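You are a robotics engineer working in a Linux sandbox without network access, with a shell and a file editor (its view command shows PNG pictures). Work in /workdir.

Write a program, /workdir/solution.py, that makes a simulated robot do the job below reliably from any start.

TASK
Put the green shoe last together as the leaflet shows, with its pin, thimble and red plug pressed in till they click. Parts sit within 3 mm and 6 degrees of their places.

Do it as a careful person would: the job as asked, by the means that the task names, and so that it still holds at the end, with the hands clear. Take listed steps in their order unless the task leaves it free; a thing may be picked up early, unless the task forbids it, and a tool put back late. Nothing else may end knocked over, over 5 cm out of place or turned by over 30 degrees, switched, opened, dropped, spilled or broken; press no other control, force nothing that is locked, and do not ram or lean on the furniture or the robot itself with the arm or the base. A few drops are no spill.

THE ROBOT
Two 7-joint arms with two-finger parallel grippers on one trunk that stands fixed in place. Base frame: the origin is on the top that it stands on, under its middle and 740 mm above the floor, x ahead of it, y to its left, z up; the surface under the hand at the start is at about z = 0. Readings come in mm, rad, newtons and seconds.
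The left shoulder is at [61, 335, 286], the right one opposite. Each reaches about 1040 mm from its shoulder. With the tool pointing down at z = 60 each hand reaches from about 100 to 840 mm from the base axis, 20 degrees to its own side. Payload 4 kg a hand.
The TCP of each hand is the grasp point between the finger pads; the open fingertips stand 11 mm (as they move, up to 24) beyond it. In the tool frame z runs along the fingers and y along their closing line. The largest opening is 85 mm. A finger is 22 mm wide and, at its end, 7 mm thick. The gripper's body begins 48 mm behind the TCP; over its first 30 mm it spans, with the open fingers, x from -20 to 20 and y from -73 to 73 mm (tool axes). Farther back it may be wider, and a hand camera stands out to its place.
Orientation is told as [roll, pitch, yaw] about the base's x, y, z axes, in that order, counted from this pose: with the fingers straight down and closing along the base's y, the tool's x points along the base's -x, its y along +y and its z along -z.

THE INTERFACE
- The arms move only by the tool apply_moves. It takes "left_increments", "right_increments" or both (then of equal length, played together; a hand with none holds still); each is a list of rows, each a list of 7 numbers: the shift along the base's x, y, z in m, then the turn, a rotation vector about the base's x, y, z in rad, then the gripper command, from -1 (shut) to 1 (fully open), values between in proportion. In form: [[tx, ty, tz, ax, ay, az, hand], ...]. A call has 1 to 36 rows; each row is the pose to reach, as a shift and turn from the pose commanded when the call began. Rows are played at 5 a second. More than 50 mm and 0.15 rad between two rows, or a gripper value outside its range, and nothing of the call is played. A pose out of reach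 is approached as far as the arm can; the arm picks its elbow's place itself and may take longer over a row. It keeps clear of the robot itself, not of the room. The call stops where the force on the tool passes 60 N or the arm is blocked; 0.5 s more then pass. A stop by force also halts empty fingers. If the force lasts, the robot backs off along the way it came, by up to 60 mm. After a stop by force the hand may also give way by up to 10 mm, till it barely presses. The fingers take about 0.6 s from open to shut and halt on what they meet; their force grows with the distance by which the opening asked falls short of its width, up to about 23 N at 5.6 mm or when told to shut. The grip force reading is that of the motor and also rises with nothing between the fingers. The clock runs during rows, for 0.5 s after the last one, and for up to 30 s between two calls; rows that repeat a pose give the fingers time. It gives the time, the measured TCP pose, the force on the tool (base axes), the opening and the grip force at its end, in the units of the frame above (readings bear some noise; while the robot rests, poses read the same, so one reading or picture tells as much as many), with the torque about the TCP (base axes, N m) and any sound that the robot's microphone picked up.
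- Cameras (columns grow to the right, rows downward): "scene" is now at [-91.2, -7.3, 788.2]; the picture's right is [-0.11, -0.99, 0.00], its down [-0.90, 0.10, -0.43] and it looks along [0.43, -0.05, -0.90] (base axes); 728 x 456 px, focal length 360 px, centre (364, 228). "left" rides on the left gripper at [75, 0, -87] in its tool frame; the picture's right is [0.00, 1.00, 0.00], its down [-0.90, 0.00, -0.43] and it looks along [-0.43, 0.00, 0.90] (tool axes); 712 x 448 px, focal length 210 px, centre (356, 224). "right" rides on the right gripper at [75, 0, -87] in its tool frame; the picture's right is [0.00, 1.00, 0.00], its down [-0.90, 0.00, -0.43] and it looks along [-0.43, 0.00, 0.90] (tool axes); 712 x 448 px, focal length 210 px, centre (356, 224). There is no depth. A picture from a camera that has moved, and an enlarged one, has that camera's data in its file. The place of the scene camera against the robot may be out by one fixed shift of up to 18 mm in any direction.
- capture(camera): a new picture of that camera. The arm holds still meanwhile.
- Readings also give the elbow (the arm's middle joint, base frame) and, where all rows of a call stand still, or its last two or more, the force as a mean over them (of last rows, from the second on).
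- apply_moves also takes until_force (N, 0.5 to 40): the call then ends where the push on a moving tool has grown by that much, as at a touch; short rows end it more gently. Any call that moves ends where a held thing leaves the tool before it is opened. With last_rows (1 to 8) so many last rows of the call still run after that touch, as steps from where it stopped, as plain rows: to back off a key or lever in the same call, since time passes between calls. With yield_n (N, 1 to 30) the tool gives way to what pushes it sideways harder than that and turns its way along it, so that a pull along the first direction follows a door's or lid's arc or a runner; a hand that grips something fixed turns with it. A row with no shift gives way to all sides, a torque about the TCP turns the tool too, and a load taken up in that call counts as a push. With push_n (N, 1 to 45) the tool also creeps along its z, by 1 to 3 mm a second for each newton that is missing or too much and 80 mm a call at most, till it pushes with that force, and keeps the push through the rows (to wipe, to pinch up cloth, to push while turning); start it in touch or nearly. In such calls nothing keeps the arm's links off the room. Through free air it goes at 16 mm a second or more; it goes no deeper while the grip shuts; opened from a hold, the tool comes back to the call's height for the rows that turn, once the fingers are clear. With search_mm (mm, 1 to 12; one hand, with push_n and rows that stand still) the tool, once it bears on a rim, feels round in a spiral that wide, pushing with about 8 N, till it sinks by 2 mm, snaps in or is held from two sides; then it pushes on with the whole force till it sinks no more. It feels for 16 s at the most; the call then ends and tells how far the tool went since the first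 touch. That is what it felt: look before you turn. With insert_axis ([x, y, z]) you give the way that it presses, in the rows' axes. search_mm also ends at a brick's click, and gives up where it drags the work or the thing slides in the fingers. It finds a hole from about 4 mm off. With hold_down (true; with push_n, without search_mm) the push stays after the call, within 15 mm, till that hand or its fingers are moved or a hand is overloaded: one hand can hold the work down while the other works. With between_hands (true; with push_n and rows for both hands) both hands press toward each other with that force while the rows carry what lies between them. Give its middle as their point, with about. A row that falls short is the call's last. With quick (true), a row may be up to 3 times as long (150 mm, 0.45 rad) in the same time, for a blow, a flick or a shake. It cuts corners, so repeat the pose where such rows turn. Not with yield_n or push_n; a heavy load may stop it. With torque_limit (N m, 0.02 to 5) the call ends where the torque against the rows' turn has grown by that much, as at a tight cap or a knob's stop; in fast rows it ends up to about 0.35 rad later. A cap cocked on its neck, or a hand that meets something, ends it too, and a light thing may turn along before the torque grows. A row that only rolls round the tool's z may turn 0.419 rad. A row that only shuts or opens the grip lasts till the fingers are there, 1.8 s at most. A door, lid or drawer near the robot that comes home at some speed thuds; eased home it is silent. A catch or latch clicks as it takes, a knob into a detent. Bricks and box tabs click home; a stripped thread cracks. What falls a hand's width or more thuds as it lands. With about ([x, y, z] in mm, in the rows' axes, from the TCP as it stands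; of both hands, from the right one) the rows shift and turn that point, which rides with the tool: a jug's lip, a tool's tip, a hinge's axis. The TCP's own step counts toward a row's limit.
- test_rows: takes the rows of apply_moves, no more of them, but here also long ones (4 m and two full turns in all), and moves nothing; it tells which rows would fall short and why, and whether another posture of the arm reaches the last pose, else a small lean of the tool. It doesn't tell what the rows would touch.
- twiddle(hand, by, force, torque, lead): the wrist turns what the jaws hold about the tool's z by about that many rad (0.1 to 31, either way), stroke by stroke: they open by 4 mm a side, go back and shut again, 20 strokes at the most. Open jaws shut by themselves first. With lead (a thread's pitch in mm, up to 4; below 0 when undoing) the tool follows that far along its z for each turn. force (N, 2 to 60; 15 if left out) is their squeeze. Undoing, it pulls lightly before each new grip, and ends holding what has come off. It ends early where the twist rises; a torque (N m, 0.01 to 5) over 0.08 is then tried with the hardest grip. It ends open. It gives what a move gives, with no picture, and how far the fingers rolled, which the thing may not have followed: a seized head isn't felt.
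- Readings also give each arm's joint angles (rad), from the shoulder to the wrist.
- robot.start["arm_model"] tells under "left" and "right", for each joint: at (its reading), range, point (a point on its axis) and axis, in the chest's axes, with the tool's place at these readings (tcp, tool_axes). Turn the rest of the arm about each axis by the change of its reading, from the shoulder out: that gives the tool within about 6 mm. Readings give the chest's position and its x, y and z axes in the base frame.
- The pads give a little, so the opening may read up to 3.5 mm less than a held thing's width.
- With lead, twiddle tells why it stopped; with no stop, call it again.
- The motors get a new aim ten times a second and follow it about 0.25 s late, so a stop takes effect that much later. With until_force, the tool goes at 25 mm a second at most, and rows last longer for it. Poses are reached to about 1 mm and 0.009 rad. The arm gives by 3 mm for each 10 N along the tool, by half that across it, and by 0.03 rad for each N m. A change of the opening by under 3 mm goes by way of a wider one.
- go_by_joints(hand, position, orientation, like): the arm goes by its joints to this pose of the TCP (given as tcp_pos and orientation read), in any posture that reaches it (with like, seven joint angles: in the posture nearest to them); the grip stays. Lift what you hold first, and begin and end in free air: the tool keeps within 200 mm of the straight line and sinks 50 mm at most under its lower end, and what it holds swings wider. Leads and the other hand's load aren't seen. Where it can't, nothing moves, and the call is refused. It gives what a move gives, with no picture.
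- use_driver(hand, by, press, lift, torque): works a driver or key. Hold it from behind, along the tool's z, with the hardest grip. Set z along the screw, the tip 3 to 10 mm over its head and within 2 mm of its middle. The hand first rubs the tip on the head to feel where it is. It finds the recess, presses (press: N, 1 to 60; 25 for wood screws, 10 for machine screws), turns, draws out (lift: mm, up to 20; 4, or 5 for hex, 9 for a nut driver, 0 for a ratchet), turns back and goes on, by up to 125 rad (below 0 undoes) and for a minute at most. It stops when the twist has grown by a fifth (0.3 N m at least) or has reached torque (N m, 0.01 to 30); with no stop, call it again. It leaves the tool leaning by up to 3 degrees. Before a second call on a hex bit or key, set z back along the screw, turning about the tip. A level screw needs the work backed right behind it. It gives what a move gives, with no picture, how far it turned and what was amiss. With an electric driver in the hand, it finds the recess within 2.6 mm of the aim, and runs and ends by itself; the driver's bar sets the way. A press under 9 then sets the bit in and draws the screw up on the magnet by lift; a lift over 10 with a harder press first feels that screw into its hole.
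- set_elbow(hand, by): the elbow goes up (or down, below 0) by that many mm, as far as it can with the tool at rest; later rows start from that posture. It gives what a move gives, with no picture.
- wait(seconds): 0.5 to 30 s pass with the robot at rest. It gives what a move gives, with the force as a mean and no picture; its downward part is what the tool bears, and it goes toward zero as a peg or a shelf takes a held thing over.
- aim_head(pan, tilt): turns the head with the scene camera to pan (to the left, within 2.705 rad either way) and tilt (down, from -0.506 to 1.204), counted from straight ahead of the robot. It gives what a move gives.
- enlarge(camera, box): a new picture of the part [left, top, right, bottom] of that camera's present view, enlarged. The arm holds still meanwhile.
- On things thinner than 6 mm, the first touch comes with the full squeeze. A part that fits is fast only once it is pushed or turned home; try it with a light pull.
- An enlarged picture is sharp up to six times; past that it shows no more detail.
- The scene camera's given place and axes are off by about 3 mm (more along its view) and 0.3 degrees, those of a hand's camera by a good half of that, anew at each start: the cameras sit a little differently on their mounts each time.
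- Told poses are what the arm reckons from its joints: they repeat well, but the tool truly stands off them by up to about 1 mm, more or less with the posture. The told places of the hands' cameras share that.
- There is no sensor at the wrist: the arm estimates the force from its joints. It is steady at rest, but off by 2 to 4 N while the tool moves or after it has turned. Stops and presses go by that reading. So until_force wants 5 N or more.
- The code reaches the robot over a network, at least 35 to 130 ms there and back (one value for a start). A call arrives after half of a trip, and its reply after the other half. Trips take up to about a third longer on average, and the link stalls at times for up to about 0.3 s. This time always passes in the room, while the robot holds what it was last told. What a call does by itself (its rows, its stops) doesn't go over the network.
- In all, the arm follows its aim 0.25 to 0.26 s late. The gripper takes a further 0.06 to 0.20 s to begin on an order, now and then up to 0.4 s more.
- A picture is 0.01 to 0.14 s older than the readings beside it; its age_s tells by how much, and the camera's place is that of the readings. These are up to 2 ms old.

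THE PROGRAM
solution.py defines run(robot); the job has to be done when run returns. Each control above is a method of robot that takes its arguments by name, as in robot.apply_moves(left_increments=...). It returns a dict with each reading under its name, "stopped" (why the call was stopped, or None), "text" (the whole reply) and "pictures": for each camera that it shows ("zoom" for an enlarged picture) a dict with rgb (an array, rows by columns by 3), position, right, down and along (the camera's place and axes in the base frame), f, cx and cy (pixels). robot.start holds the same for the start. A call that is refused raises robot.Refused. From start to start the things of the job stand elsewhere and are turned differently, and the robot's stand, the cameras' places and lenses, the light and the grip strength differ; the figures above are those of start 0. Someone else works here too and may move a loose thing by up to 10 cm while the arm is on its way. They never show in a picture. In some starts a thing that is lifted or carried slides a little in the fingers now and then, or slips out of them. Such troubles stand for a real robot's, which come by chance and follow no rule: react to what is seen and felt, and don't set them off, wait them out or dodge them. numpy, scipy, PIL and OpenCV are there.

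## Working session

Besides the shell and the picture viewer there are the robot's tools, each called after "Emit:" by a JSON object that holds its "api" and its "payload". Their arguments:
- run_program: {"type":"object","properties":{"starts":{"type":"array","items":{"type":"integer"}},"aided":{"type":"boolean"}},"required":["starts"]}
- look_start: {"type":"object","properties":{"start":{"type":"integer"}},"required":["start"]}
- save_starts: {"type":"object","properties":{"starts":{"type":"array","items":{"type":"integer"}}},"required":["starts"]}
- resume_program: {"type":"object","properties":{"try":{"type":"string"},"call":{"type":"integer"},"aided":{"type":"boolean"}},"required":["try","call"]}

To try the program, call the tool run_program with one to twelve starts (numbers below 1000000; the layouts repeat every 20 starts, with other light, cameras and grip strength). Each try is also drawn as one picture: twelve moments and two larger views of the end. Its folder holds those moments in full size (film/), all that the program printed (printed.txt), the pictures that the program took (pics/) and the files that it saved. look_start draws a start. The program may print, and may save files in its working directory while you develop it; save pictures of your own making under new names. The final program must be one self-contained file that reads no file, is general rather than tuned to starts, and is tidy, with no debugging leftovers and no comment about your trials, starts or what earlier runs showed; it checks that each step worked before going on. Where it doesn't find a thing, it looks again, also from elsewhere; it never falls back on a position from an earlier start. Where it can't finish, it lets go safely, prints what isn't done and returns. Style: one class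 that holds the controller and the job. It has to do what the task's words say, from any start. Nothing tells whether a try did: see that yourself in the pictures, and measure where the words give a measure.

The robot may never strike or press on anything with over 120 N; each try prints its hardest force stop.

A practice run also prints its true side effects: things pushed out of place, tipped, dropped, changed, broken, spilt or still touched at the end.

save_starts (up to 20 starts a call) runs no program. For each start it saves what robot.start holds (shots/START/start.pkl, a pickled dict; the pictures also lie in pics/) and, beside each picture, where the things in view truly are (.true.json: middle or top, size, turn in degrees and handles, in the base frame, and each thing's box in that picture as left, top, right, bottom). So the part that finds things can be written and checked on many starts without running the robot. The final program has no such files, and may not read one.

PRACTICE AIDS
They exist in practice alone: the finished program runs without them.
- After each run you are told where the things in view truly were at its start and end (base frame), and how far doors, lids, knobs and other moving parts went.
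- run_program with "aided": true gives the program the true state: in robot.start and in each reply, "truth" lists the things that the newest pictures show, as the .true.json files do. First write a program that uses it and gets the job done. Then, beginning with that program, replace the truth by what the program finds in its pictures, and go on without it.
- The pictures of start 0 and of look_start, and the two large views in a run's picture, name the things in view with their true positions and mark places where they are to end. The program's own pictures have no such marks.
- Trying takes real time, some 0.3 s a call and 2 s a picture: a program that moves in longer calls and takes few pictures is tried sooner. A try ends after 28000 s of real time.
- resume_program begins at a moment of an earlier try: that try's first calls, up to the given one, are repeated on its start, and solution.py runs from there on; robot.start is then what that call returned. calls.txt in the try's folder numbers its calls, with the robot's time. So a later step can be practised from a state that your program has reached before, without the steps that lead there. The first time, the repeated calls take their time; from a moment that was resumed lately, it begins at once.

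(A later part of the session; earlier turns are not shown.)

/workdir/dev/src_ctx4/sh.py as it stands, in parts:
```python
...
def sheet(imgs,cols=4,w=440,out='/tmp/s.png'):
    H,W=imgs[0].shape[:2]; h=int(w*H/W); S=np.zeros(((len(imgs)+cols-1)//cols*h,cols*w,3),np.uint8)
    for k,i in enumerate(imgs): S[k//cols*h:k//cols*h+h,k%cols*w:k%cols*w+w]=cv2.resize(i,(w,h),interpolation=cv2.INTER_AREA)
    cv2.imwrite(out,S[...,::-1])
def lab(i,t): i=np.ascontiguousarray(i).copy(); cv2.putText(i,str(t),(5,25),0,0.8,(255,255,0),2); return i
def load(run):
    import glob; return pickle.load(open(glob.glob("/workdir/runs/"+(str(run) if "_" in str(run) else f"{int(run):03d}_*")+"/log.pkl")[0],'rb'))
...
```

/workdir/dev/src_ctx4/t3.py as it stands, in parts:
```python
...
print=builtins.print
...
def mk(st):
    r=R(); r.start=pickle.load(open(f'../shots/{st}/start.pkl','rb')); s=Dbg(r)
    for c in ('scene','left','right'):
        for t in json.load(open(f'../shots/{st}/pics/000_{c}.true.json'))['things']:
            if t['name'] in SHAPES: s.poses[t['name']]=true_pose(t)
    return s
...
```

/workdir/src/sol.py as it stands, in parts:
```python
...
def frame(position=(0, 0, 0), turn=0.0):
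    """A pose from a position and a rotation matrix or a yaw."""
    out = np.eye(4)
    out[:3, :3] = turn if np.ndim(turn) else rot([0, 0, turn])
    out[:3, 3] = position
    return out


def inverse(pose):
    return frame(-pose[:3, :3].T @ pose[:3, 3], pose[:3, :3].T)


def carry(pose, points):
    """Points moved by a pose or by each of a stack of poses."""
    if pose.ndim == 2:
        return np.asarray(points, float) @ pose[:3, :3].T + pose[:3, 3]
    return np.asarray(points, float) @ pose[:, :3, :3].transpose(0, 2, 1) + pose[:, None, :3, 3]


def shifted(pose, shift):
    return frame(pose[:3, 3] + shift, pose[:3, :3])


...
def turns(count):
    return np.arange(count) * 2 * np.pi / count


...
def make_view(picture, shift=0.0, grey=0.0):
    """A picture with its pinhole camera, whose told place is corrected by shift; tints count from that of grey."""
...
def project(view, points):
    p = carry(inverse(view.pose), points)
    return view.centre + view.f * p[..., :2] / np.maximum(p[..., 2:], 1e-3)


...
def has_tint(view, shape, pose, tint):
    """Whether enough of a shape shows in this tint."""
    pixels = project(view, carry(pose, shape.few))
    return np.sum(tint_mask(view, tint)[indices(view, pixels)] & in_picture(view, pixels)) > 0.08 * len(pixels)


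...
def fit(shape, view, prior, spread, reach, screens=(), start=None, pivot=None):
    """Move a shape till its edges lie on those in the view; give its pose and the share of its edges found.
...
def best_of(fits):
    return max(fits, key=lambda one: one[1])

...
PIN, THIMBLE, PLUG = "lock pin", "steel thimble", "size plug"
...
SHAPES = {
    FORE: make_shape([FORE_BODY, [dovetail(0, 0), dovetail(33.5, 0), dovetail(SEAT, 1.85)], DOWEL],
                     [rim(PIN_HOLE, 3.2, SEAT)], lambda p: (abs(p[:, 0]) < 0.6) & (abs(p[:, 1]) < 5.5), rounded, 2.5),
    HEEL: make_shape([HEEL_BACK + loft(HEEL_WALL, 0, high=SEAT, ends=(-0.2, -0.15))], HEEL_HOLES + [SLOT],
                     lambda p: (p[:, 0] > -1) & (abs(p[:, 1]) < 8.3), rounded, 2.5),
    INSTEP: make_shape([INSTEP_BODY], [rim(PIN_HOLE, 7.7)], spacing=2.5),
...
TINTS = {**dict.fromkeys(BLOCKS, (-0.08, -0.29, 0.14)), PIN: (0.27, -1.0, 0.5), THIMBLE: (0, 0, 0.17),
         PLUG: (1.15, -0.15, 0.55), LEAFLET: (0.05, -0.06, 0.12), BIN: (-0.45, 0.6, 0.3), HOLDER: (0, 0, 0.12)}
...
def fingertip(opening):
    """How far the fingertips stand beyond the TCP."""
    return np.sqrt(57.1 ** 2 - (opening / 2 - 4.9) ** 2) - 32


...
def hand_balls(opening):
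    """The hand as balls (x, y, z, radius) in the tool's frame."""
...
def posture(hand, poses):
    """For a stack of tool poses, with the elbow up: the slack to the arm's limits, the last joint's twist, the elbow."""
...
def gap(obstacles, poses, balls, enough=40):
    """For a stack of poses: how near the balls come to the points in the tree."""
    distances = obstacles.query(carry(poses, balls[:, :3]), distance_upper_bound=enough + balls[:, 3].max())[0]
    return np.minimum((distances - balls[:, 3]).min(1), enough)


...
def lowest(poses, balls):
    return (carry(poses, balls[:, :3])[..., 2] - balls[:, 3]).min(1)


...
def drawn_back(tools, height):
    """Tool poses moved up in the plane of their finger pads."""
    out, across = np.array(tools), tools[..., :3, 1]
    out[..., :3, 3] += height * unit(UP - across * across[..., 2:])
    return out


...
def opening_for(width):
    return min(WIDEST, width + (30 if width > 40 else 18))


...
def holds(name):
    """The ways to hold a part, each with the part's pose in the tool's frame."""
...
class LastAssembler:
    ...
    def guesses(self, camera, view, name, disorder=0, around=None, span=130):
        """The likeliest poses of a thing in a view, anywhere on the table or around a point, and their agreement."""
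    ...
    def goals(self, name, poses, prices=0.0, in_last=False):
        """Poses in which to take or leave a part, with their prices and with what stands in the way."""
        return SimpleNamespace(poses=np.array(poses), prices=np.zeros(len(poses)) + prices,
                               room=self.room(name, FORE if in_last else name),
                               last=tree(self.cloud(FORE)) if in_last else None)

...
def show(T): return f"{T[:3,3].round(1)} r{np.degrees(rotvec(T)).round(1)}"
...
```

```bash
cd /workdir/src; python3 sh.py 016_start46 "[69,72,76,80,85,92,95,156,157,159,170,172]" 4 440; cp /tmp/s.png /tmp/s1.png; python3 sh.py 016_start55 "[61,62,64,71,72,74,75,85]" 4 440; grep -n "GRASP\|RELEASE\|!!\|>>\|DONE" ../runs/016_start46/trace.txt | cut -c1-190 | tail -28
```

```text
107:[210] t=269.9 GRASP steel thimble right [238.  10.  50.] w 18 tilt -0.0 roll -0.0 twist [-0.05] down [ 0.  0. -1.] cpu 43
112:!! Trying again: the steel thimble is not between the fingers.
167:!! Trying again: the steel thimble cannot be found.
189:[366] t=500.2 GRASP steel thimble right [285. -20.  29.] w 18 tilt 5.0 roll -0.0 twist [1.91] down [ 1.   -0.   -0.08] cpu 194
192:!! Trying again: the steel thimble is not where it was seen.
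202:[390] t=527.5 GRASP steel thimble right [281. -20.  29.] w 18 tilt 4.0 roll -0.0 twist [1.87] down [ 1.   -0.   -0.08] cpu 211
205:!! Trying again: the steel thimble is not where it was seen.
215:[414] t=560.6 GRASP steel thimble right [281. -20.  29.] w 18 tilt 4.0 roll -0.0 twist [1.87] down [ 1.   -0.   -0.08] cpu 228
218:!! Trying again: the steel thimble is not where it was seen.
228:[438] t=594.1 GRASP steel thimble left [281. -20.  29.] w 18 tilt 4.0 roll -0.0 twist [-2.73] down [ 1.   -0.   -0.08] cpu 245
235:!! Trying again: the steel thimble is not where it was seen.
245:[468] t=633.4 GRASP steel thimble right [283. -21.  29.] w 18 tilt 4.0 roll 0.0 twist [1.85] down [ 1.    0.   -0.07] cpu 261
249:!! Trying again: the steel thimble is not where it was seen.
259:[493] t=666.1 GRASP steel thimble right [281. -20.  29.] w 18 tilt 4.0 roll -0.0 twist [1.87] down [ 1.   -0.   -0.08] cpu 277
263:!! Trying again: the steel thimble is not where it was seen.
273:[518] t=699.1 GRASP steel thimble left [281. -20.  29.] w 18 tilt 4.0 roll -0.0 twist [-2.73] down [ 1.   -0.   -0.08] cpu 294
279:[537] RELEASE steel thimble w 17.1 tilt 4.0 down [ 1.   -0.   -0.07] at [290.  30.   8.]
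292:[563] t=778.7 GRASP steel thimble left [299.  50.  28.] w 18 tilt -41.0 roll 0.0 twist [0.21] down [ 1.    0.   -0.07] cpu 317
305:[588] RELEASE steel thimble w 17.1 tilt 51.0 down [-0.03  0.01 -1.  ] at [189. -68.  83.]
309:   >> 598 apply_moves ['heard: snap'] w 0.0 85.2
314:[609] t=848.6 GRASP size plug right [411. -38.  30.] w 14 tilt -45.0 roll -0.0 twist [0.03] down [-0.  0. -1.] cpu 319
318:[619] RELEASE size plug w 0.0 tilt -45.0 down [-0. -0. -1.] at [415. -35.   7.]
319:!! Trying again: the size plug was not gripped well.
321:[629] t=881.1 GRASP size plug right [426. -43.  31.] w 14 tilt -0.0 roll -0.0 twist [2.49] down [-0.  0. -1.] cpu 321
334:[653] RELEASE size plug w 13.6 tilt -0.0 down [ 0.   -0.03 -1.  ] at [214. -83.  81.]
338:   >> 663 apply_moves ['heard: snap'] w 85.2 0.0
343:!! The shoe last is put together.
344:!! DONE 5 t 934.8 calls 670 cpu 321
```

View /tmp/s1.png

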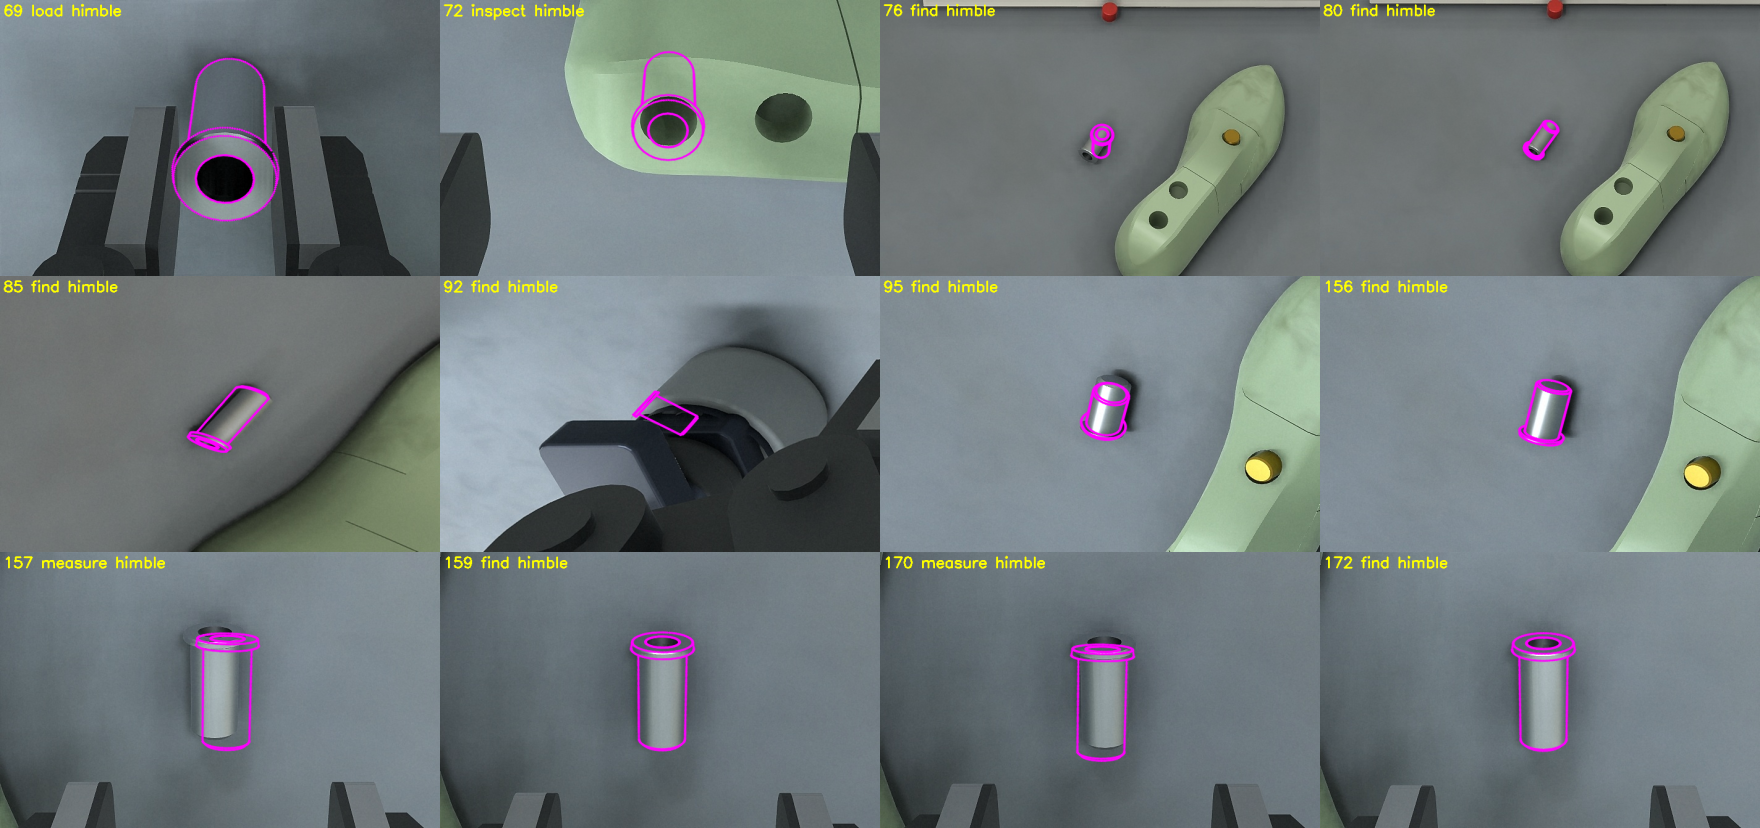

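View /tmp/s.png

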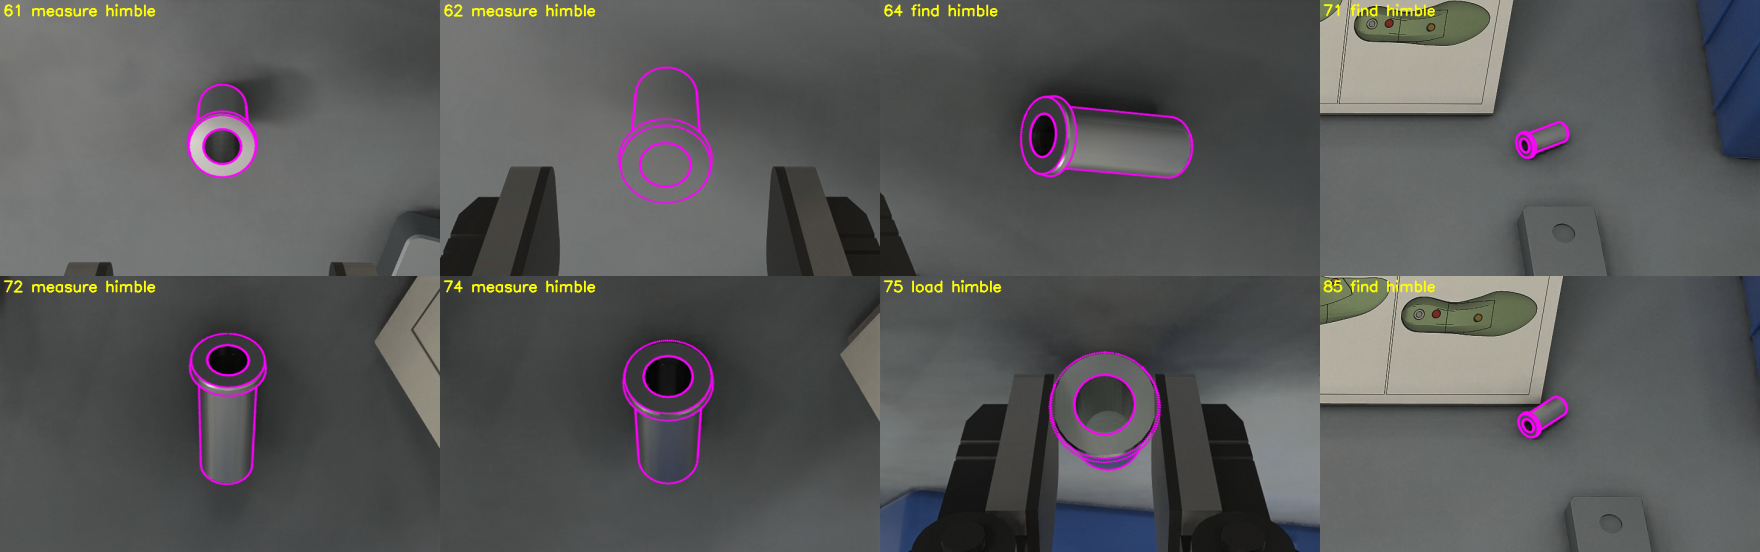

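```bash
cd /workdir/src; cat > t6.py <<'EOF'
from t3 import *
from sh import load,unpack,overlay,sheet
L=load('016_start55'); print(L[75]['w'], show(inverse(L[75]['tool'])@L[75]['T']), carry(inverse(L[75]['tool'])@L[75]['T'],(0,0,31)).round(1), fingertip(18))
s=mk(15); s.poses=dict(L[86]['poses']); s.done=list(L[86]['done'])
for n,p in s.poses.items(): print(n,show(p))
n=THIMBLE
spins=[frame(turn=a) for a in turns(24)]; here=s.goals(n,s.poses[n]@spins)
for hand in ('right',):
  for hold in holds(n):
    tools=here.poses@inverse(hold.held); good=(tools[:,2,2]<-0.45)&(abs(tools[:,2,1])<0.5)
    if not good.any(): continue
    t=tools[good]; b=hand_balls(opening_for(hold.width))
    print(hold.width, np.degrees(np.arcsin(t[:,2,0])).round(), 'low',lowest(t,hand_balls(hold.width+8)).round(1),'slack',posture(hand,t)[0].round(), 'gap',np.min([gap(here.room,drawn_back(t,h),b) for h in (0,20,45,75,105)],0).round())
EOF
python3 t6.py; grep -n "GRASP steel" -A22 ../runs/016_start48/trace.txt | cut -c1-170 | head -40; grep -n "!!" -B7 ../runs/016_start49/trace.txt | cut -c1-190 | head -30
```

```text
18.0 [-12.1   0.1  40. ] r[166.4  -0.5  66.5] [ 9.3 -0.4 17.6] 24.952611880404575
leaflet [521.7 -86.8   0. ] r[ 0.   0.  -0.1]
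parts bin [ 602.7 -527.7    0. ] r[-0.   0.  -4.1]
last forepart [323.2 -31.3   0. ] r[   0.   -0. -138.]
fittings holder [ 375.2 -320.3    0. ] r[-0.  -0.   0.1]
size plug [ 280.6 -226.5    0. ] r[-0.  -0.  -1.9]
steel thimble [ 523.5 -303.6    6.9] r[-91.3  45.   99.1]
18 [40. 39. 34. 34. 39.] low [ -4.1  -7.8 -10.4 -10.4  -7.8] slack [128. 177. 216.  29.  79.] gap [ 1. -1. -4.  3.  3.]
18 [55. 52. 45. 45. 52.] low [ -7.1 -10.8 -13.1 -13.1 -10.8] slack [151. 192. 232.  82. 113.] gap [ 0. -2. -1.  2.  1.]
18 [-45. -52. -55. -52. -45.] low [-13.4 -14.9 -15.4 -14.9 -13.4] slack [ 82. 113. 151. 192. 232.] gap [ 2.  1.  0. -2. -1.]
18 [-34. -39. -40. -39. -34.] low [-10.4  -7.8  -4.1  -7.8 -10.4] slack [ 29.  79. 128. 177. 216.] gap [ 3.  3.  1. -1. -4.]
18 [40. 39. 34. 34. 39.] low [ 3.5 -0.5 -4.  -4.  -0.6] slack [128. 178. 213.  24.  77.] gap [-1. -4. -8.  2.  3.]
18 [-34. -39. -40. -39. -34.] low [-4.  -0.6  3.5 -0.5 -4. ] slack [ 24.  77. 128. 178. 213.] gap [ 2.  3. -1. -4. -8.]
18 [-5. -5. -5. -5. -5.] low [ 3.7 -0.5 -4.4 -4.4 -0.5] slack [107. 181. 112.  46.  18.] gap [ -5. -17. -22.   2.  -2.]
18 [5. 5. 5. 5. 5.] low [-4.4 -0.5  3.7 -0.5 -4.4] slack [ 46.  18. 107. 181. 112.] gap [  2.  -2.  -5. -13. -20.]
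14 [-50. -48. -42. -42. -48.] low [ 3.1 -0.5 -3.5 -3.6 -0.5] slack [ 93.  51. -32. 156. 128.] gap [-12. -43. -38. -37. -22.]
14 [42. 48. 50. 48. 42.] low [-3.6 -0.5  3.1 -0.5 -3.5] slack [156. 128.  93.  51. -32.] gap [-37. -17. -12. -43. -38.]
32 [ 60. -60. -45. -30. -15.  -0.  15.  30.  45.] low [ -8.4 -18.6   0.8   1.7   2.6   3.2  -0.   -3.3  -6.2] slack [-95.  47.  57.  44.  24. 113. 173. 105.  44.] gap [-46.  12.  10.   8.   7.   6. -11. -27. -51.]
32 [-60. -45. -30. -15.  -0.  15.  30.  45.  60.] low [-18.6   0.8   1.7   2.6   3.2  -0.   -3.3  -6.2  -8.4] slack [ 47.  57.  44.  24. 113. 173. 105.  44. -95.] gap [ 12.  10.   8.   7.   6. -11. -27. -51. -46.]
32 [-60. -45. -30. -15.  -0.  15.  30.  45.  60.] low [-22.9  -2.7  -0.8   1.3   3.2   1.3  -0.8  -2.7  -4.1] slack [ 47.  56.  46.  22. 110. 177. 109.  47. -87.] gap [  9.  12.  11.  10.   9.  -7. -23. -50. -49.]
32 [-60. -45. -30. -15.  -0.  15.  30.  45.  60.] low [-27.2  -6.2  -3.3  -0.    3.2   2.6   1.7   0.8   0.3] slack [ 48.  54.  47.  20. 107. 181. 113.  50. -80.] gap [  4.  13.  13.  13.  12.  -3. -20. -47. -50.]
32 [-60. -45. -30. -15.  -0.  15.  30.  45.  60.] low [-27.2  -6.2  -3.3  -0.    3.2   2.6   1.7   0.8   0.3] slack [ 48.  54.  47.  20. 107. 181. 113.  50. -80.] gap [  4.  13.  13.  13.  12.  -3. -20. -47. -50.]
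102:[192] t=259.4 GRASP steel thimble right [ 506. -319.   52.] w 18 tilt 15.0 roll 0.0 twist [-2.08] down [ 0. -0. -1.] cpu 73
103-  [197/66] measure r steel thi 0.83 moved [ 0.4  0.7 -0. ] [-0.  -0.  -3.7] at [ 505.8 -315.8   16. ]
104-  [198/67] measure r parts bin 0.99 moved [ 4.7  1.9 -0. ] [-0.   0.   0.4] at [ 608.6 -425.4   62.5]
105-  [200/68] measure r steel thi 0.00 moved [-0.3  1.5 -0. ] [-0.  -0.   0.1] at [ 505.5 -314.3   16. ]
106-!! Trying again: the steel thimble is not where it was seen.
107-  [212/71] find s parts bin 0.53 moved [0. 0. 0.] [0. 0. 0.] at [ 599.8 -426.3   62.5] down [ 0.  0. -1.]
108-  [213/72] find s parts bin 0.32 moved [0. 0. 0.] [0. 0. 0.] at [ 605.7 -472.5   62.5] down [-0. -0. -1.]
109-  [214/73] find s parts bin 0.33 moved [0. 0. 0.] [0. 0. 0.] at [ 605.7 -472.6   62.5] down [ 0. -0. -1.]
110-  [215/74] find s steel thi 0.89 moved [0. 0. 0.] [0. 0. 0.] at [ 505.1 -316.3   16. ] down [ 0.  0. -1.]
111:[215] t=279.1 GRASP steel thimble right [ 505. -318.   52.] w 18 tilt 15.0 roll 0.0 twist [-2.09] down [ 0.  0. -1.] cpu 79
112-  [218/75] measure r steel thi 0.81 moved [0.7 0.6 0. ] [-0.  -0.  -1.5] at [ 505.7 -315.7   16. ]
113-  [219/76] measure r parts bin 0.67 moved [2.  1.5 0. ] [-0.  -0.   1.3] at [ 601.8 -424.8   62.5]
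114-  [221/77] measure r steel thi 0.00 moved [-0.7  1.5  0. ] [-0.  -0.  -0.1] at [ 505.1 -314.1   16. ]
115-!! Trying again: the steel thimble is not where it was seen.
116-  [233/80] find s parts bin 0.54 moved [0. 0. 0.] [0. 0. 0.] at [ 599.8 -426.2   62.5] down [ 0.  0. -1.]
117-  [234/81] find s steel thi 0.89 moved [0. 0. 0.] [0. 0. 0.] at [ 505.1 -316.3   16. ] down [ 0.  0. -1.]
118:[234] t=299.0 GRASP steel thimble right [ 505. -318.   52.] w 18 tilt -15.0 roll -0.0 twist [1.06] down [ 0.  0. -1.] cpu 85
119-  [237/82] measure r steel thi 0.91 moved [ 1.3  1.  -0. ] [ 0.  -0.  14.3] at [ 506.4 -315.3   16. ]
120-  [238/83] measure r parts bin 0.63 moved [ 4.3 -2.6  0. ] [-0.   0.   1.1] at [ 604.  -428.9   62.5]
121-  [240/84] measure r steel thi 0.92 moved [-0.2  0.2  0. ] [-0.   0.  -1.6] at [ 506.1 -315.1   16. ]
122-  [244/85] load r steel thi 0.95 moved [ 0.6 -0.3 -0. ] [-0.3  0.8 -2.3] at [ 506.5 -315.4   16. ]
123-   width 18.1
124-  [248/86] load r steel thi 0.94 moved [-0.4  0.1  0.1] [-0.1 -0.   3.3] at [236.7  86.2 132. ]
125-  [249/87] measure r last fore 0.77 moved [-0.8  2.7  0. ] [-0.  -0.  -0.1] at [298.7  45.1  39.1]
126-  [250/88] measure r last fore 0.84 moved [-0.6  0.4 -0. ] [ 0.   0.  -0.2] at [298.1  45.5  39.1]
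127-  [253/89] load r steel thi 0.92 moved [ 0.2  0.  -0.7] [ 0.3 -0.1 -1.5] at [242.8 108.6  96.2]
128-  [256/90] load r steel thi 0.94 moved [-0.2  0.2  0.6] [0.4 0.1 1.5] at [242.5 109.1  89.7]
129-  [256] slide right ['steel thimble', (0, 0), True, 0.8, 0.75] F [0.3, -0.3, -0.3]
130-  [258/91] load r steel thi 0.99 moved [ 0.1 -0.1 -0. ] [-0.1 -0.  -0.8] at [242.5 108.5  70.8]
131-  [258] slide right ['steel thimble', (0, 0), True, 0.23, -0.18] F [-1.3, -0.3, -1.3]
132-[258] RELEASE steel thimble w 18.1 tilt -15.0 down [-0.  0. -1.] at [242. 109.  71.]
133-  [263/92] measure r last fore 0.80 moved [ 0.8 -0.4  0. ] [-0.  -0.   0.3] at [298.9  45.1  39.1]
134-  [264/93] measure r last fore 0.86 moved [-0.7  0.   0. ] [-0.   0.  -0.4] at [298.2  45.1  39.1]
135-  [265/94] inspect r steel thi 0.92 moved [-0.   0.   1.1] [ 0.   0.1 -0. ] at [242.4 108.4  65.1]
136-   >> 268 apply_moves ['heard: snap'] w 85.3 0.0
137-  [268] press right ['steel thimble', 5, 0.31] F [-1.3, -0.3, 8.9]
138-  [271/95] measure r last fore 0.79 moved [0.7 0.1 0. ] [-0.  -0.   0.4] at [298.9  45.2  39.1]
139-  [272/96] measure r last fore 0.87 moved [-0.7 -0.1  0. ] [-0.   0.  -0.4] at [298.2  45.1  39.1]
140-  [273/97] inspect r steel thi 0.88 moved [-0.  -0.   0.1] [ 0.2 -0.  -0. ] at [242.4 108.3  64.1]
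33-  [42] stand left [9.64, 8.18] F [-4.2, 2.7, -4.2]
34-[42] t=26.6 GRASP last heel part right [193. 203.  36.] w 59 tilt 0.0 roll -0.0 twist [0.59] down [-0. -0. -1.] cpu 28
35-  [47/14] measure r last heel 0.92 moved [-0.4 -1.1  0. ] [ 0.   0.  -0.2] at [190.9 209.9  39.1]
36-  [49/15] measure r last heel 0.92 moved [0.3 0.1 0. ] [ 0.  0. -0.] at [191.1 210.   39.1]
37-  [53/16] load r last heel 0.95 moved [-1.  -0.4 -0. ] [-0.1  0.2  0.1] at [190.4 209.6  39. ]
38-   width 57.6
39-  [58/17] load r last heel 0.47 moved [ -5.1  -6.6 -17.3] [ 18.2 -16.6  -1.8] at [202.1  47.1  83.6]
40:!! Trying again: the last heel part cannot be made out in the fingers.
--
47-[75] t=125.1 GRASP last forepart left [145. -61.  20.] w 75.5 tilt -15.0 roll -0.0 twist [1.09] down [ 0.  0. -1.] cpu 57
48-  [79/22] measure l last fore 0.99 moved [-0.6 -0.1 -0. ] [-0.   0.  -0.2] at [143.2 -61.8  22.5]
49-  [81/23] measure l last fore 0.98 moved [ 0.2 -0.1  0. ] [-0.  0. -0.] at [143.5 -61.9  22.5]
50-  [85/24] load l last fore 0.90 moved [ 0.6 -0.6 -0. ] [ 0.   0.1 -0.1] at [144.1 -62.6  22.5]
51-   width 73.4
52-  [91/25] load l last fore 0.28 moved [0.2 4.7 0.1] [-26.4   1.3  -0.8] at [193.9 111.3  60.3]
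53-   >> 92 apply_moves ['stopped in row 2 (left hand): the force on the tool changed by as much as was asked; the commanded pose now li'] w 8.6 85.3
54:!! Trying again: the last forepart is not between the fingers.
--
152-  [319/97] measure r last fore 0.80 moved [-0.3 -0.2  0. ] [0.  0.  0.4] at [196.6  37.6  39.1]
153-  [320/98] inspect r size plug 0.92 moved [ 0.1 -0.   7. ] [-0.3 -0.3  0. ] at [192.  -17.5  81. ]
154-   >> 323 apply_moves ['heard: snap'] w 85.3 0.0
155-  [323] press right ['size plug', 5, 0.11] F [-3.4, -1.3, 12.7]
156-  [327/99] measure r last fore 0.86 moved [ 0.4 -0.   0. ] [ 0.  -0.  -0.4] at [197.1  37.6  39.1]
157-  [328/100] measure r last fore 0.77 moved [-0.3 -0.2  0. ] [0.  0.  0.4] at [196.8  37.4  39.1]
158-  [329/101] inspect r size plug 0.96 moved [ 0.2 -0.   0.3] [0.  0.1 0. ] at [192.3 -17.7  74.3]
159:!! The shoe last is put together.
160:!! DONE 5 t 467.3 calls 332 cpu 72
```

```bash
cd /workdir/src; python3 sh.py 016_start49 "[16,17,24,25]" 4 440; cp /tmp/s.png /tmp/s1.png; python3 sh.py 016_start48 "[66,67,68,76]" 4 440; python3 -c "
import cv2,numpy as np
cv2.imwrite('/tmp/s.png',np.vstack([cv2.imread('/tmp/s1.png'),cv2.imread('/tmp/s.png')]))"; sed -n 40,47p ../runs/016_start49/trace.txt | cut -c1-190;  sed -n 53,60p ../runs/016_start49/trace.txt | cut -c1-190
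```

```text
!! Trying again: the last heel part cannot be made out in the fingers.
  [65/18] load r last heel 0.42 moved [  6.8   3.6 -16.6] [-11.2  20.6   0.4] at [ 416.8 -235.9   59.4]
   >> 66 apply_moves ['stopped in row 3 (right hand): the force on the tool changed by as much as was asked; the commanded pose now l'] w 85.3 45.4
[66] RELEASE last heel part w 45.4 tilt 0.0 down [-0.  0. -1.] at [ 410. -239.   76.]
  [74/20] find s last fore 0.87 moved [0. 0. 0.] [0. 0. 0.] at [143.8 -61.8  22.5] down [ 0.  0. -1.]
  [75/21] find s last heel 0.88 moved [0. 0. 0.] [0. 0. 0.] at [ 429.2 -230.8   39.1] down [-0. -0. -1.]
  [75] stand left [38.81, 7.05] F [-4.4, 1.6, -3.0]
[75] t=125.1 GRASP last forepart left [145. -61.  20.] w 75.5 tilt -15.0 roll -0.0 twist [1.09] down [ 0.  0. -1.] cpu 57
   >> 92 apply_moves ['stopped in row 2 (left hand): the force on the tool changed by as much as was asked; the commanded pose now li'] w 8.6 85.3
!! Trying again: the last forepart is not between the fingers.
  [101/27] find s last fore 0.89 moved [0. 0. 0.] [0. 0. 0.] at [202.8  82.6  22.5] down [-0.  0. -1.]
[101] t=170.7 GRASP last heel part right [ 421. -234.   36.] w 59 tilt 0.0 roll -0.0 twist [0.23] down [-0. -0. -1.] cpu 61
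  [104/28] measure r last heel 0.95 moved [-2.8 -0.1  0. ] [ 0.   0.  -0.3] at [ 426.5 -230.9   39.1]
  [106/29] measure r last heel 0.94 moved [-0.1  0.   0. ] [ 0.   0.  -0.1] at [ 426.4 -230.9   39.1]
  [110/30] load r last heel 0.98 moved [-0.6  0.7 -0. ] [0.1 0.1 0.1] at [ 425.9 -230.3   39. ]
   width 57.6
```

View /tmp/s.png

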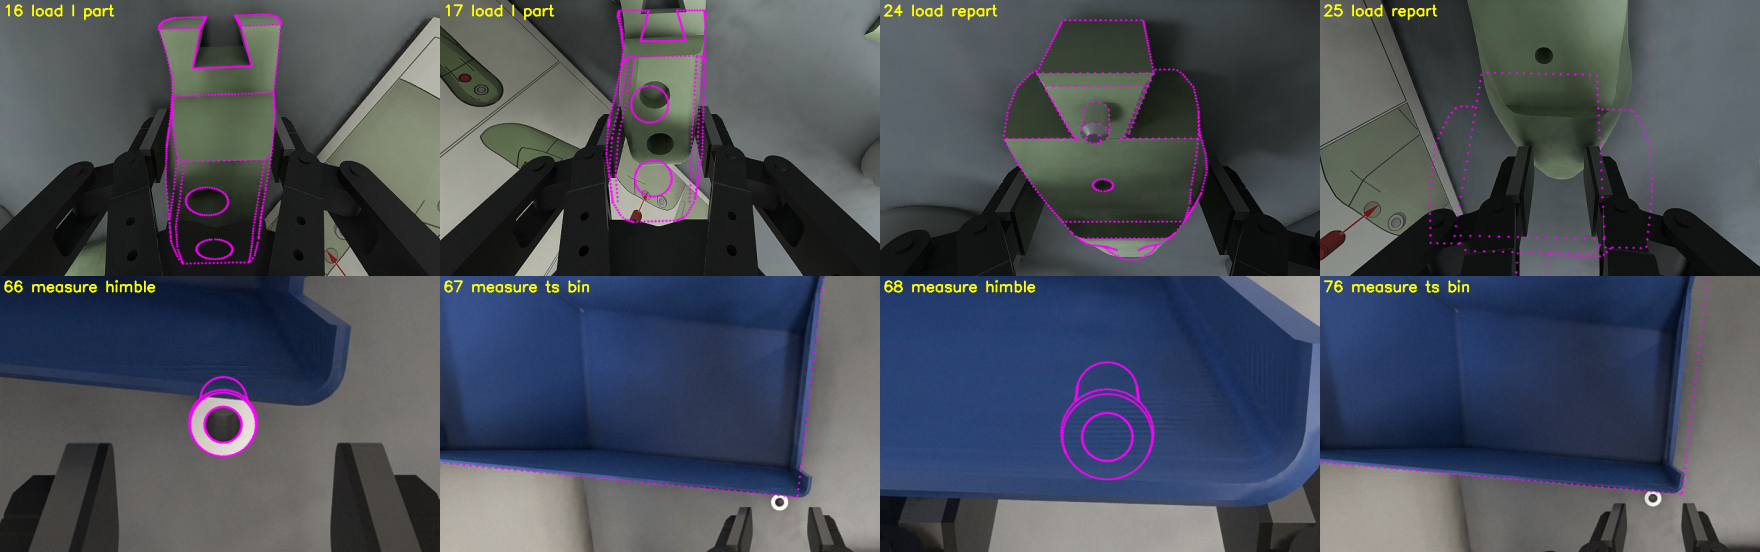

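```bash
cd /workdir/src; sed -n 273,326p ../runs/016_start46/trace.txt | cut -c1-170 | grep -v "find s steel"; grep calib ../runs/016_start46/trace.txt; grep "scene error" ../runs/016_start46/trace.txt
```

```text
[518] t=699.1 GRASP steel thimble left [281. -20.  29.] w 18 tilt 4.0 roll -0.0 twist [-2.73] down [ 1.   -0.   -0.08] cpu 294
  [522/241] measure l steel thi 0.62 moved [ 1.7 -1.8  0.2] [-0.8 -1.1 -2.5] at [288.4 -25.1   8.3]
  [524/242] measure l steel thi 0.90 moved [ 0.4  0.9 -0.2] [0.2 1.  2.4] at [288.8 -24.1   8. ]
  [528/243] load l steel thi 0.95 moved [ 0.9  0.6 -0. ] [ 0.1 -0.2 -4.8] at [289.8 -23.4   8. ]
   width 17.1
  [535/244] load l steel thi 0.93 moved [-0.9  0.7 -2. ] [ 1.3  2.2 -0.1] at [289.4  30.6  36.1]
[537] RELEASE steel thimble w 17.1 tilt 4.0 down [ 1.   -0.   -0.07] at [290.  30.   8.]
  [561/256] find l steel thi 0.51 moved [0. 0. 0.] [0. 0. 0.] at [302.6  65.9  16. ] down [-0. -0. -1.]
  [562/257] find l steel thi 0.81 moved [0. 0. 0.] [0. 0. 0.] at [288.6  30.9   8. ] down [ 1.    0.   -0.07]
  [563/258] find l steel thi 0.18 moved [0. 0. 0.] [0. 0. 0.] at [ -1.3 -55.6   8.5] down [ 1.    0.   -0.04]
[563] t=778.7 GRASP steel thimble left [299.  50.  28.] w 18 tilt -41.0 roll 0.0 twist [0.21] down [ 1.    0.   -0.07] cpu 317
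  [565/259] measure l steel thi 0.89 moved [ 1.9 -1.9  0. ] [-0.1 -0.   0.1] at [290.5  29.    8.1]
  [567/260] measure l steel thi 0.90 moved [ 0.2  0.2 -0. ] [-0.1 -0.2  0. ] at [290.7  29.2   8.1]
  [571/261] load l steel thi 0.94 moved [ 0.  -1.4 -0.1] [ 0.6 -0.5 -1.4] at [290.7  27.9   7.9]
   width 17.1
  [578/262] load l steel thi 0.86 moved [-0.1 -0.1  3.2] [-1.1 -0.6 -1.4] at [208.9 -59.2 117.1]
  [579/263] measure l last fore 0.92 moved [-2.1 -0.6 -0. ] [-0.   0.  -0.3] at [ 258.5 -116.2   39.1]
  [580/264] measure l last fore 0.92 moved [-0.4  0.2 -0. ] [-0. -0.  0.] at [ 258.1 -116.    39.1]
  [583/265] load l steel thi 0.88 moved [-0.   0.2 -0.2] [ 0.1 -0.2 -1.7] at [189.2 -68.1  96.7]
  [586/266] load l steel thi 0.89 moved [ 1.3  0.3 -0.2] [ 1.6 -6.6  0.8] at [190.6 -67.6  89.1]
  [586] slide left ['steel thimble', (0, 0), True, 3.36, 0.24] F [0.4, 0.3, -0.1]
  [588/267] load l steel thi 0.91 moved [-0.7 -0.  -0.8] [ 0.   1.8 -0.6] at [189.3 -67.7  82.5]
  [588] slide left ['steel thimble', (0, 0), True, 1.55, 1.57] F [2.0, -0.9, 5.4]
[588] RELEASE steel thimble w 17.1 tilt 51.0 down [-0.03  0.01 -1.  ] at [189. -68.  83.]
  [593/268] measure l last fore 0.77 moved [0.4 0.3 0. ] [-0.  -0.   0.7] at [ 258.5 -115.7   39.1]
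  [594/269] measure l last fore 0.77 moved [-0.1  0.6 -0. ] [-0.   0.   0.3] at [ 258.4 -115.1   39.1]
  [595/270] inspect l steel thi 0.95 moved [ 0.1 -0.1  1. ] [0.1 0.6 0. ] at [188.5 -68.2  65. ]
   >> 598 apply_moves ['heard: snap'] w 0.0 85.2
  [598] press left ['steel thimble', 5, -0.09] F [-3.3, 2.3, 10.9]
  [601/271] measure l last fore 0.75 moved [ 0.1 -0.6  0. ] [-0.  -0.  -0.2] at [ 258.5 -115.7   39.1]
  [602/272] measure l last fore 0.78 moved [-0.3  0.5 -0. ] [-0.   0.   0.3] at [ 258.2 -115.2   39.1]
  [603/273] inspect l steel thi 0.85 moved [ 0.  -0.   0.1] [-0.2  0.2  0. ] at [188.2 -68.3  64.1]
[609] t=848.6 GRASP size plug right [411. -38.  30.] w 14 tilt -45.0 roll -0.0 twist [0.03] down [-0.  0. -1.] cpu 319
  [613/275] measure r size plug 0.96 moved [-5.7 -0.8 -0. ] [  0.    0.  -47.9] at [415.4 -38.6   6.5]
  [614/276] measure r leaflet 0.98 moved [23.6 -7.2 -0. ] [0.  0.  0.2] at [531.6 -91.7 132.5]
  [616/277] measure r size plug 0.97 moved [-0.   3.2  0. ] [-0.  -0.   1.2] at [415.4 -35.4   6.5]
[619] RELEASE size plug w 0.0 tilt -45.0 down [-0. -0. -1.] at [415. -35.   7.]
!! Trying again: the size plug was not gripped well.
  [629/279] find s size plug 0.87 moved [0. 0. 0.] [0. 0. 0.] at [426.  -43.1   6.5] down [-0.  0. -1.]
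[629] t=881.1 GRASP size plug right [426. -43.  31.] w 14 tilt -0.0 roll -0.0 twist [2.49] down [-0.  0. -1.] cpu 321
  [632/280] measure r size plug 0.93 moved [-3.7  0.4 -0. ] [ 0.  0. -1.] at [422.4 -42.8   6.5]
  [634/281] measure r size plug 0.98 moved [ 0.9 -0.2  0. ] [0.  0.  4.4] at [423.3 -43.    6.5]
  [638/282] load r size plug 0.97 moved [-0.1  0.4  0. ] [ 0.8 -0.4 -1.6] at [423.2 -42.5   6.5]
   width 13.6
  [644/283] load r size plug 0.99 moved [-0.5  0.4  0.7] [1.  1.  1.9] at [ 201.5 -100.1  105.5]
  [13] calibrate left [np.float32(0.9994823), 1.39, 2.18, 1.32] F [0.5, -2.5, -1.0]
  [16] calibrate right [np.float32(1.0), 1.48, 1.41, -3.04] F [-1.3, 5.3, 4.7]
scene error [  8.1   4.8 -14.7]
```

```bash
cd /workdir/src; python3 sh.py 016_start46 "[275,276,277,279,280,281,282,83]" 4 440; grep -n "^6[01][0-9]" ../runs/016_start46/calls.txt | tail -11 | cut -c1-150
```

```text
609:609 849.2 s enlarge
610:610 852.9 s apply_moves
611:611 856.0 s apply_moves
612:612 859.0 s apply_moves
613:613 859.1 s enlarge
614:614 859.4 s enlarge
615:615 862.9 s apply_moves
616:616 863.0 s enlarge
617:617 864.1 s apply_moves
618:618 867.1 s apply_moves
619:619 868.9 s apply_moves
```

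View /tmp/s.png

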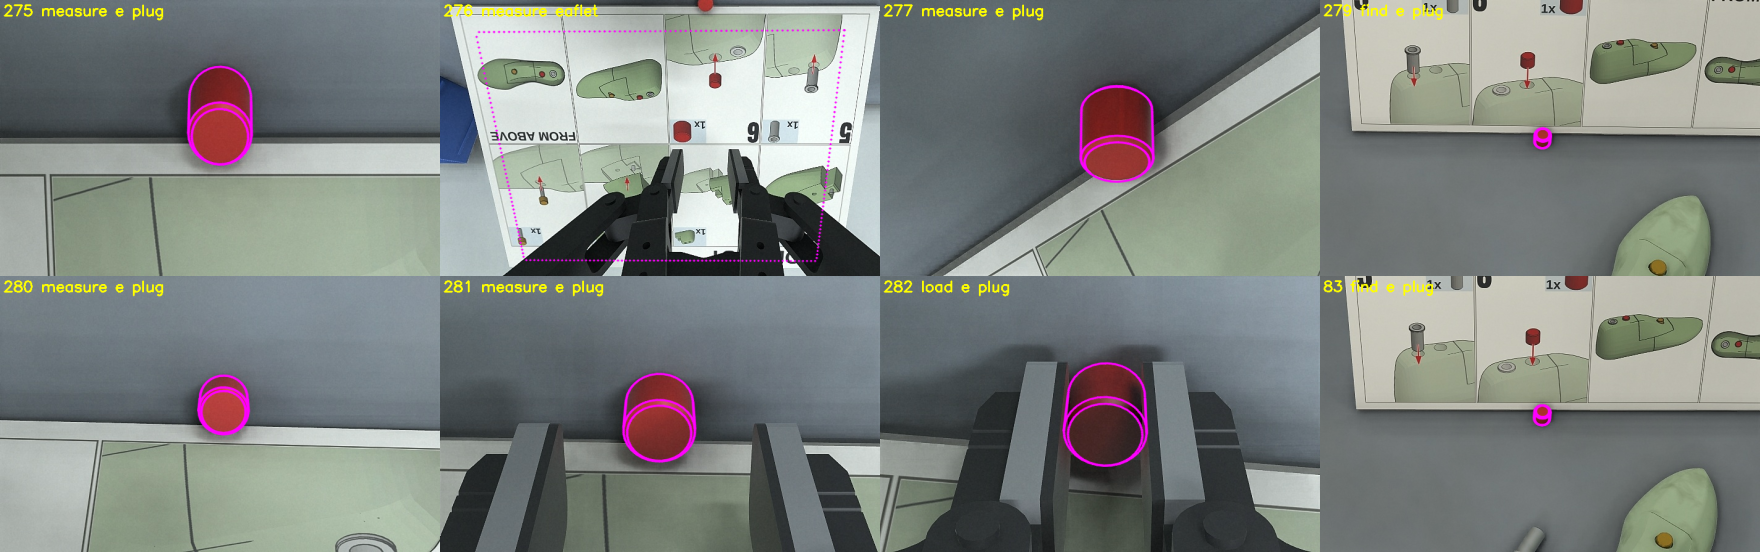

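```bash
cd /workdir/src; cat > t7.py <<'EOF'
from t3 import *
from sh import load,unpack,overlay,sheet,lab
L=load('016_start46')
def view(k):
    d=dict(L[k]['pic']); d['rgb']=cv2.imdecode(d['jpg'],1); return make_view(d,grey=L[k]['grey'])
s=mk(6); s.poses=dict(L[73]['poses']); s.done=list(L[73]['done']); print(L[73]['tag'])
v=view(73); S=SHAPES[THIMBLE]
true=L[242]['T']; print(show(true))
t=time.time()
for p,sh in s.guesses('scene',v,THIMBLE,1): print(carry(p,S.middle).round(),round(sh,2))
print(time.time()-t)
ims=[]
for k in (73,80,85,95,170,157):
    v=view(k); 
    if k==73:
        u=project(v,carry(true,S.middle)).astype(int); crop=lambda im: cv2.resize(im[u[1]-40:u[1]+40,u[0]-64:u[0]+64],(712,448),interpolation=cv2.INTER_CUBIC)
    else: crop=lambda im: im
    res=[]
    for dx,dy in product((-3,0,3),repeat=2):
        p,sh=fit(S,v,shifted(true,(dx,dy,0)),(3,3,1,.01,.01,.15),3); res.append((p,sh))
    p,sh=best_of(res); print(k,[round(float(r[1]),2) for r in res],(carry(p,S.middle)-carry(true,S.middle)).round(1),has_tint(v,S,p,TINTS[THIMBLE]))
    ims.append(lab(crop(v.rgb),k))
sheet(ims,3,580)
EOF
python3 t7.py
```

```text
over scene
[302.6 -32.2   6.9] r[-105.8   29.2  113.8]
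[641. 658.  16.] 0.88
[651. 675.   8.] 0.88
[658. 682.   8.] 0.84
[649. 663.   8.] 0.84
[288. -25.   8.] 0.74
[634. 660.   8.] 0.74
[288. -26.   8.] 0.73
[649. 665.   8.] 0.62
[655. 678.   8.] 0.59
[645. 667.   8.] 0.53
7.213655710220337
73 [0.79, 0.73, 0.5, 0.74, 0.75, 0.66, 0.53, 0.65, 0.68] [-1.8 -2.3  0.1] True
80 [0.54, 0.58, 0.52, 0.63, 0.92, 0.56, 0.44, 0.59, 0.63] [ 0.2 -0.2 -0.1] True
85 [0.86, 0.84, 0.54, 0.65, 0.67, 0.65, 0.42, 0.59, 0.63] [-2.1 -1.6 -0.4] True
95 [0.36, 0.46, 0.22, 0.62, 0.64, 0.98, 0.57, 0.97, 0.97] [ 1.8  1.9 -0.4] True
170 [0.55, 0.82, 0.49, 0.51, 0.5, 0.52, 0.42, 0.37, 0.35] [-2.   0.6 -0.5] True
157 [0.55, 0.88, 0.5, 0.54, 0.58, 0.5, 0.43, 0.4, 0.31] [-2.   0.4 -0.3] True
```

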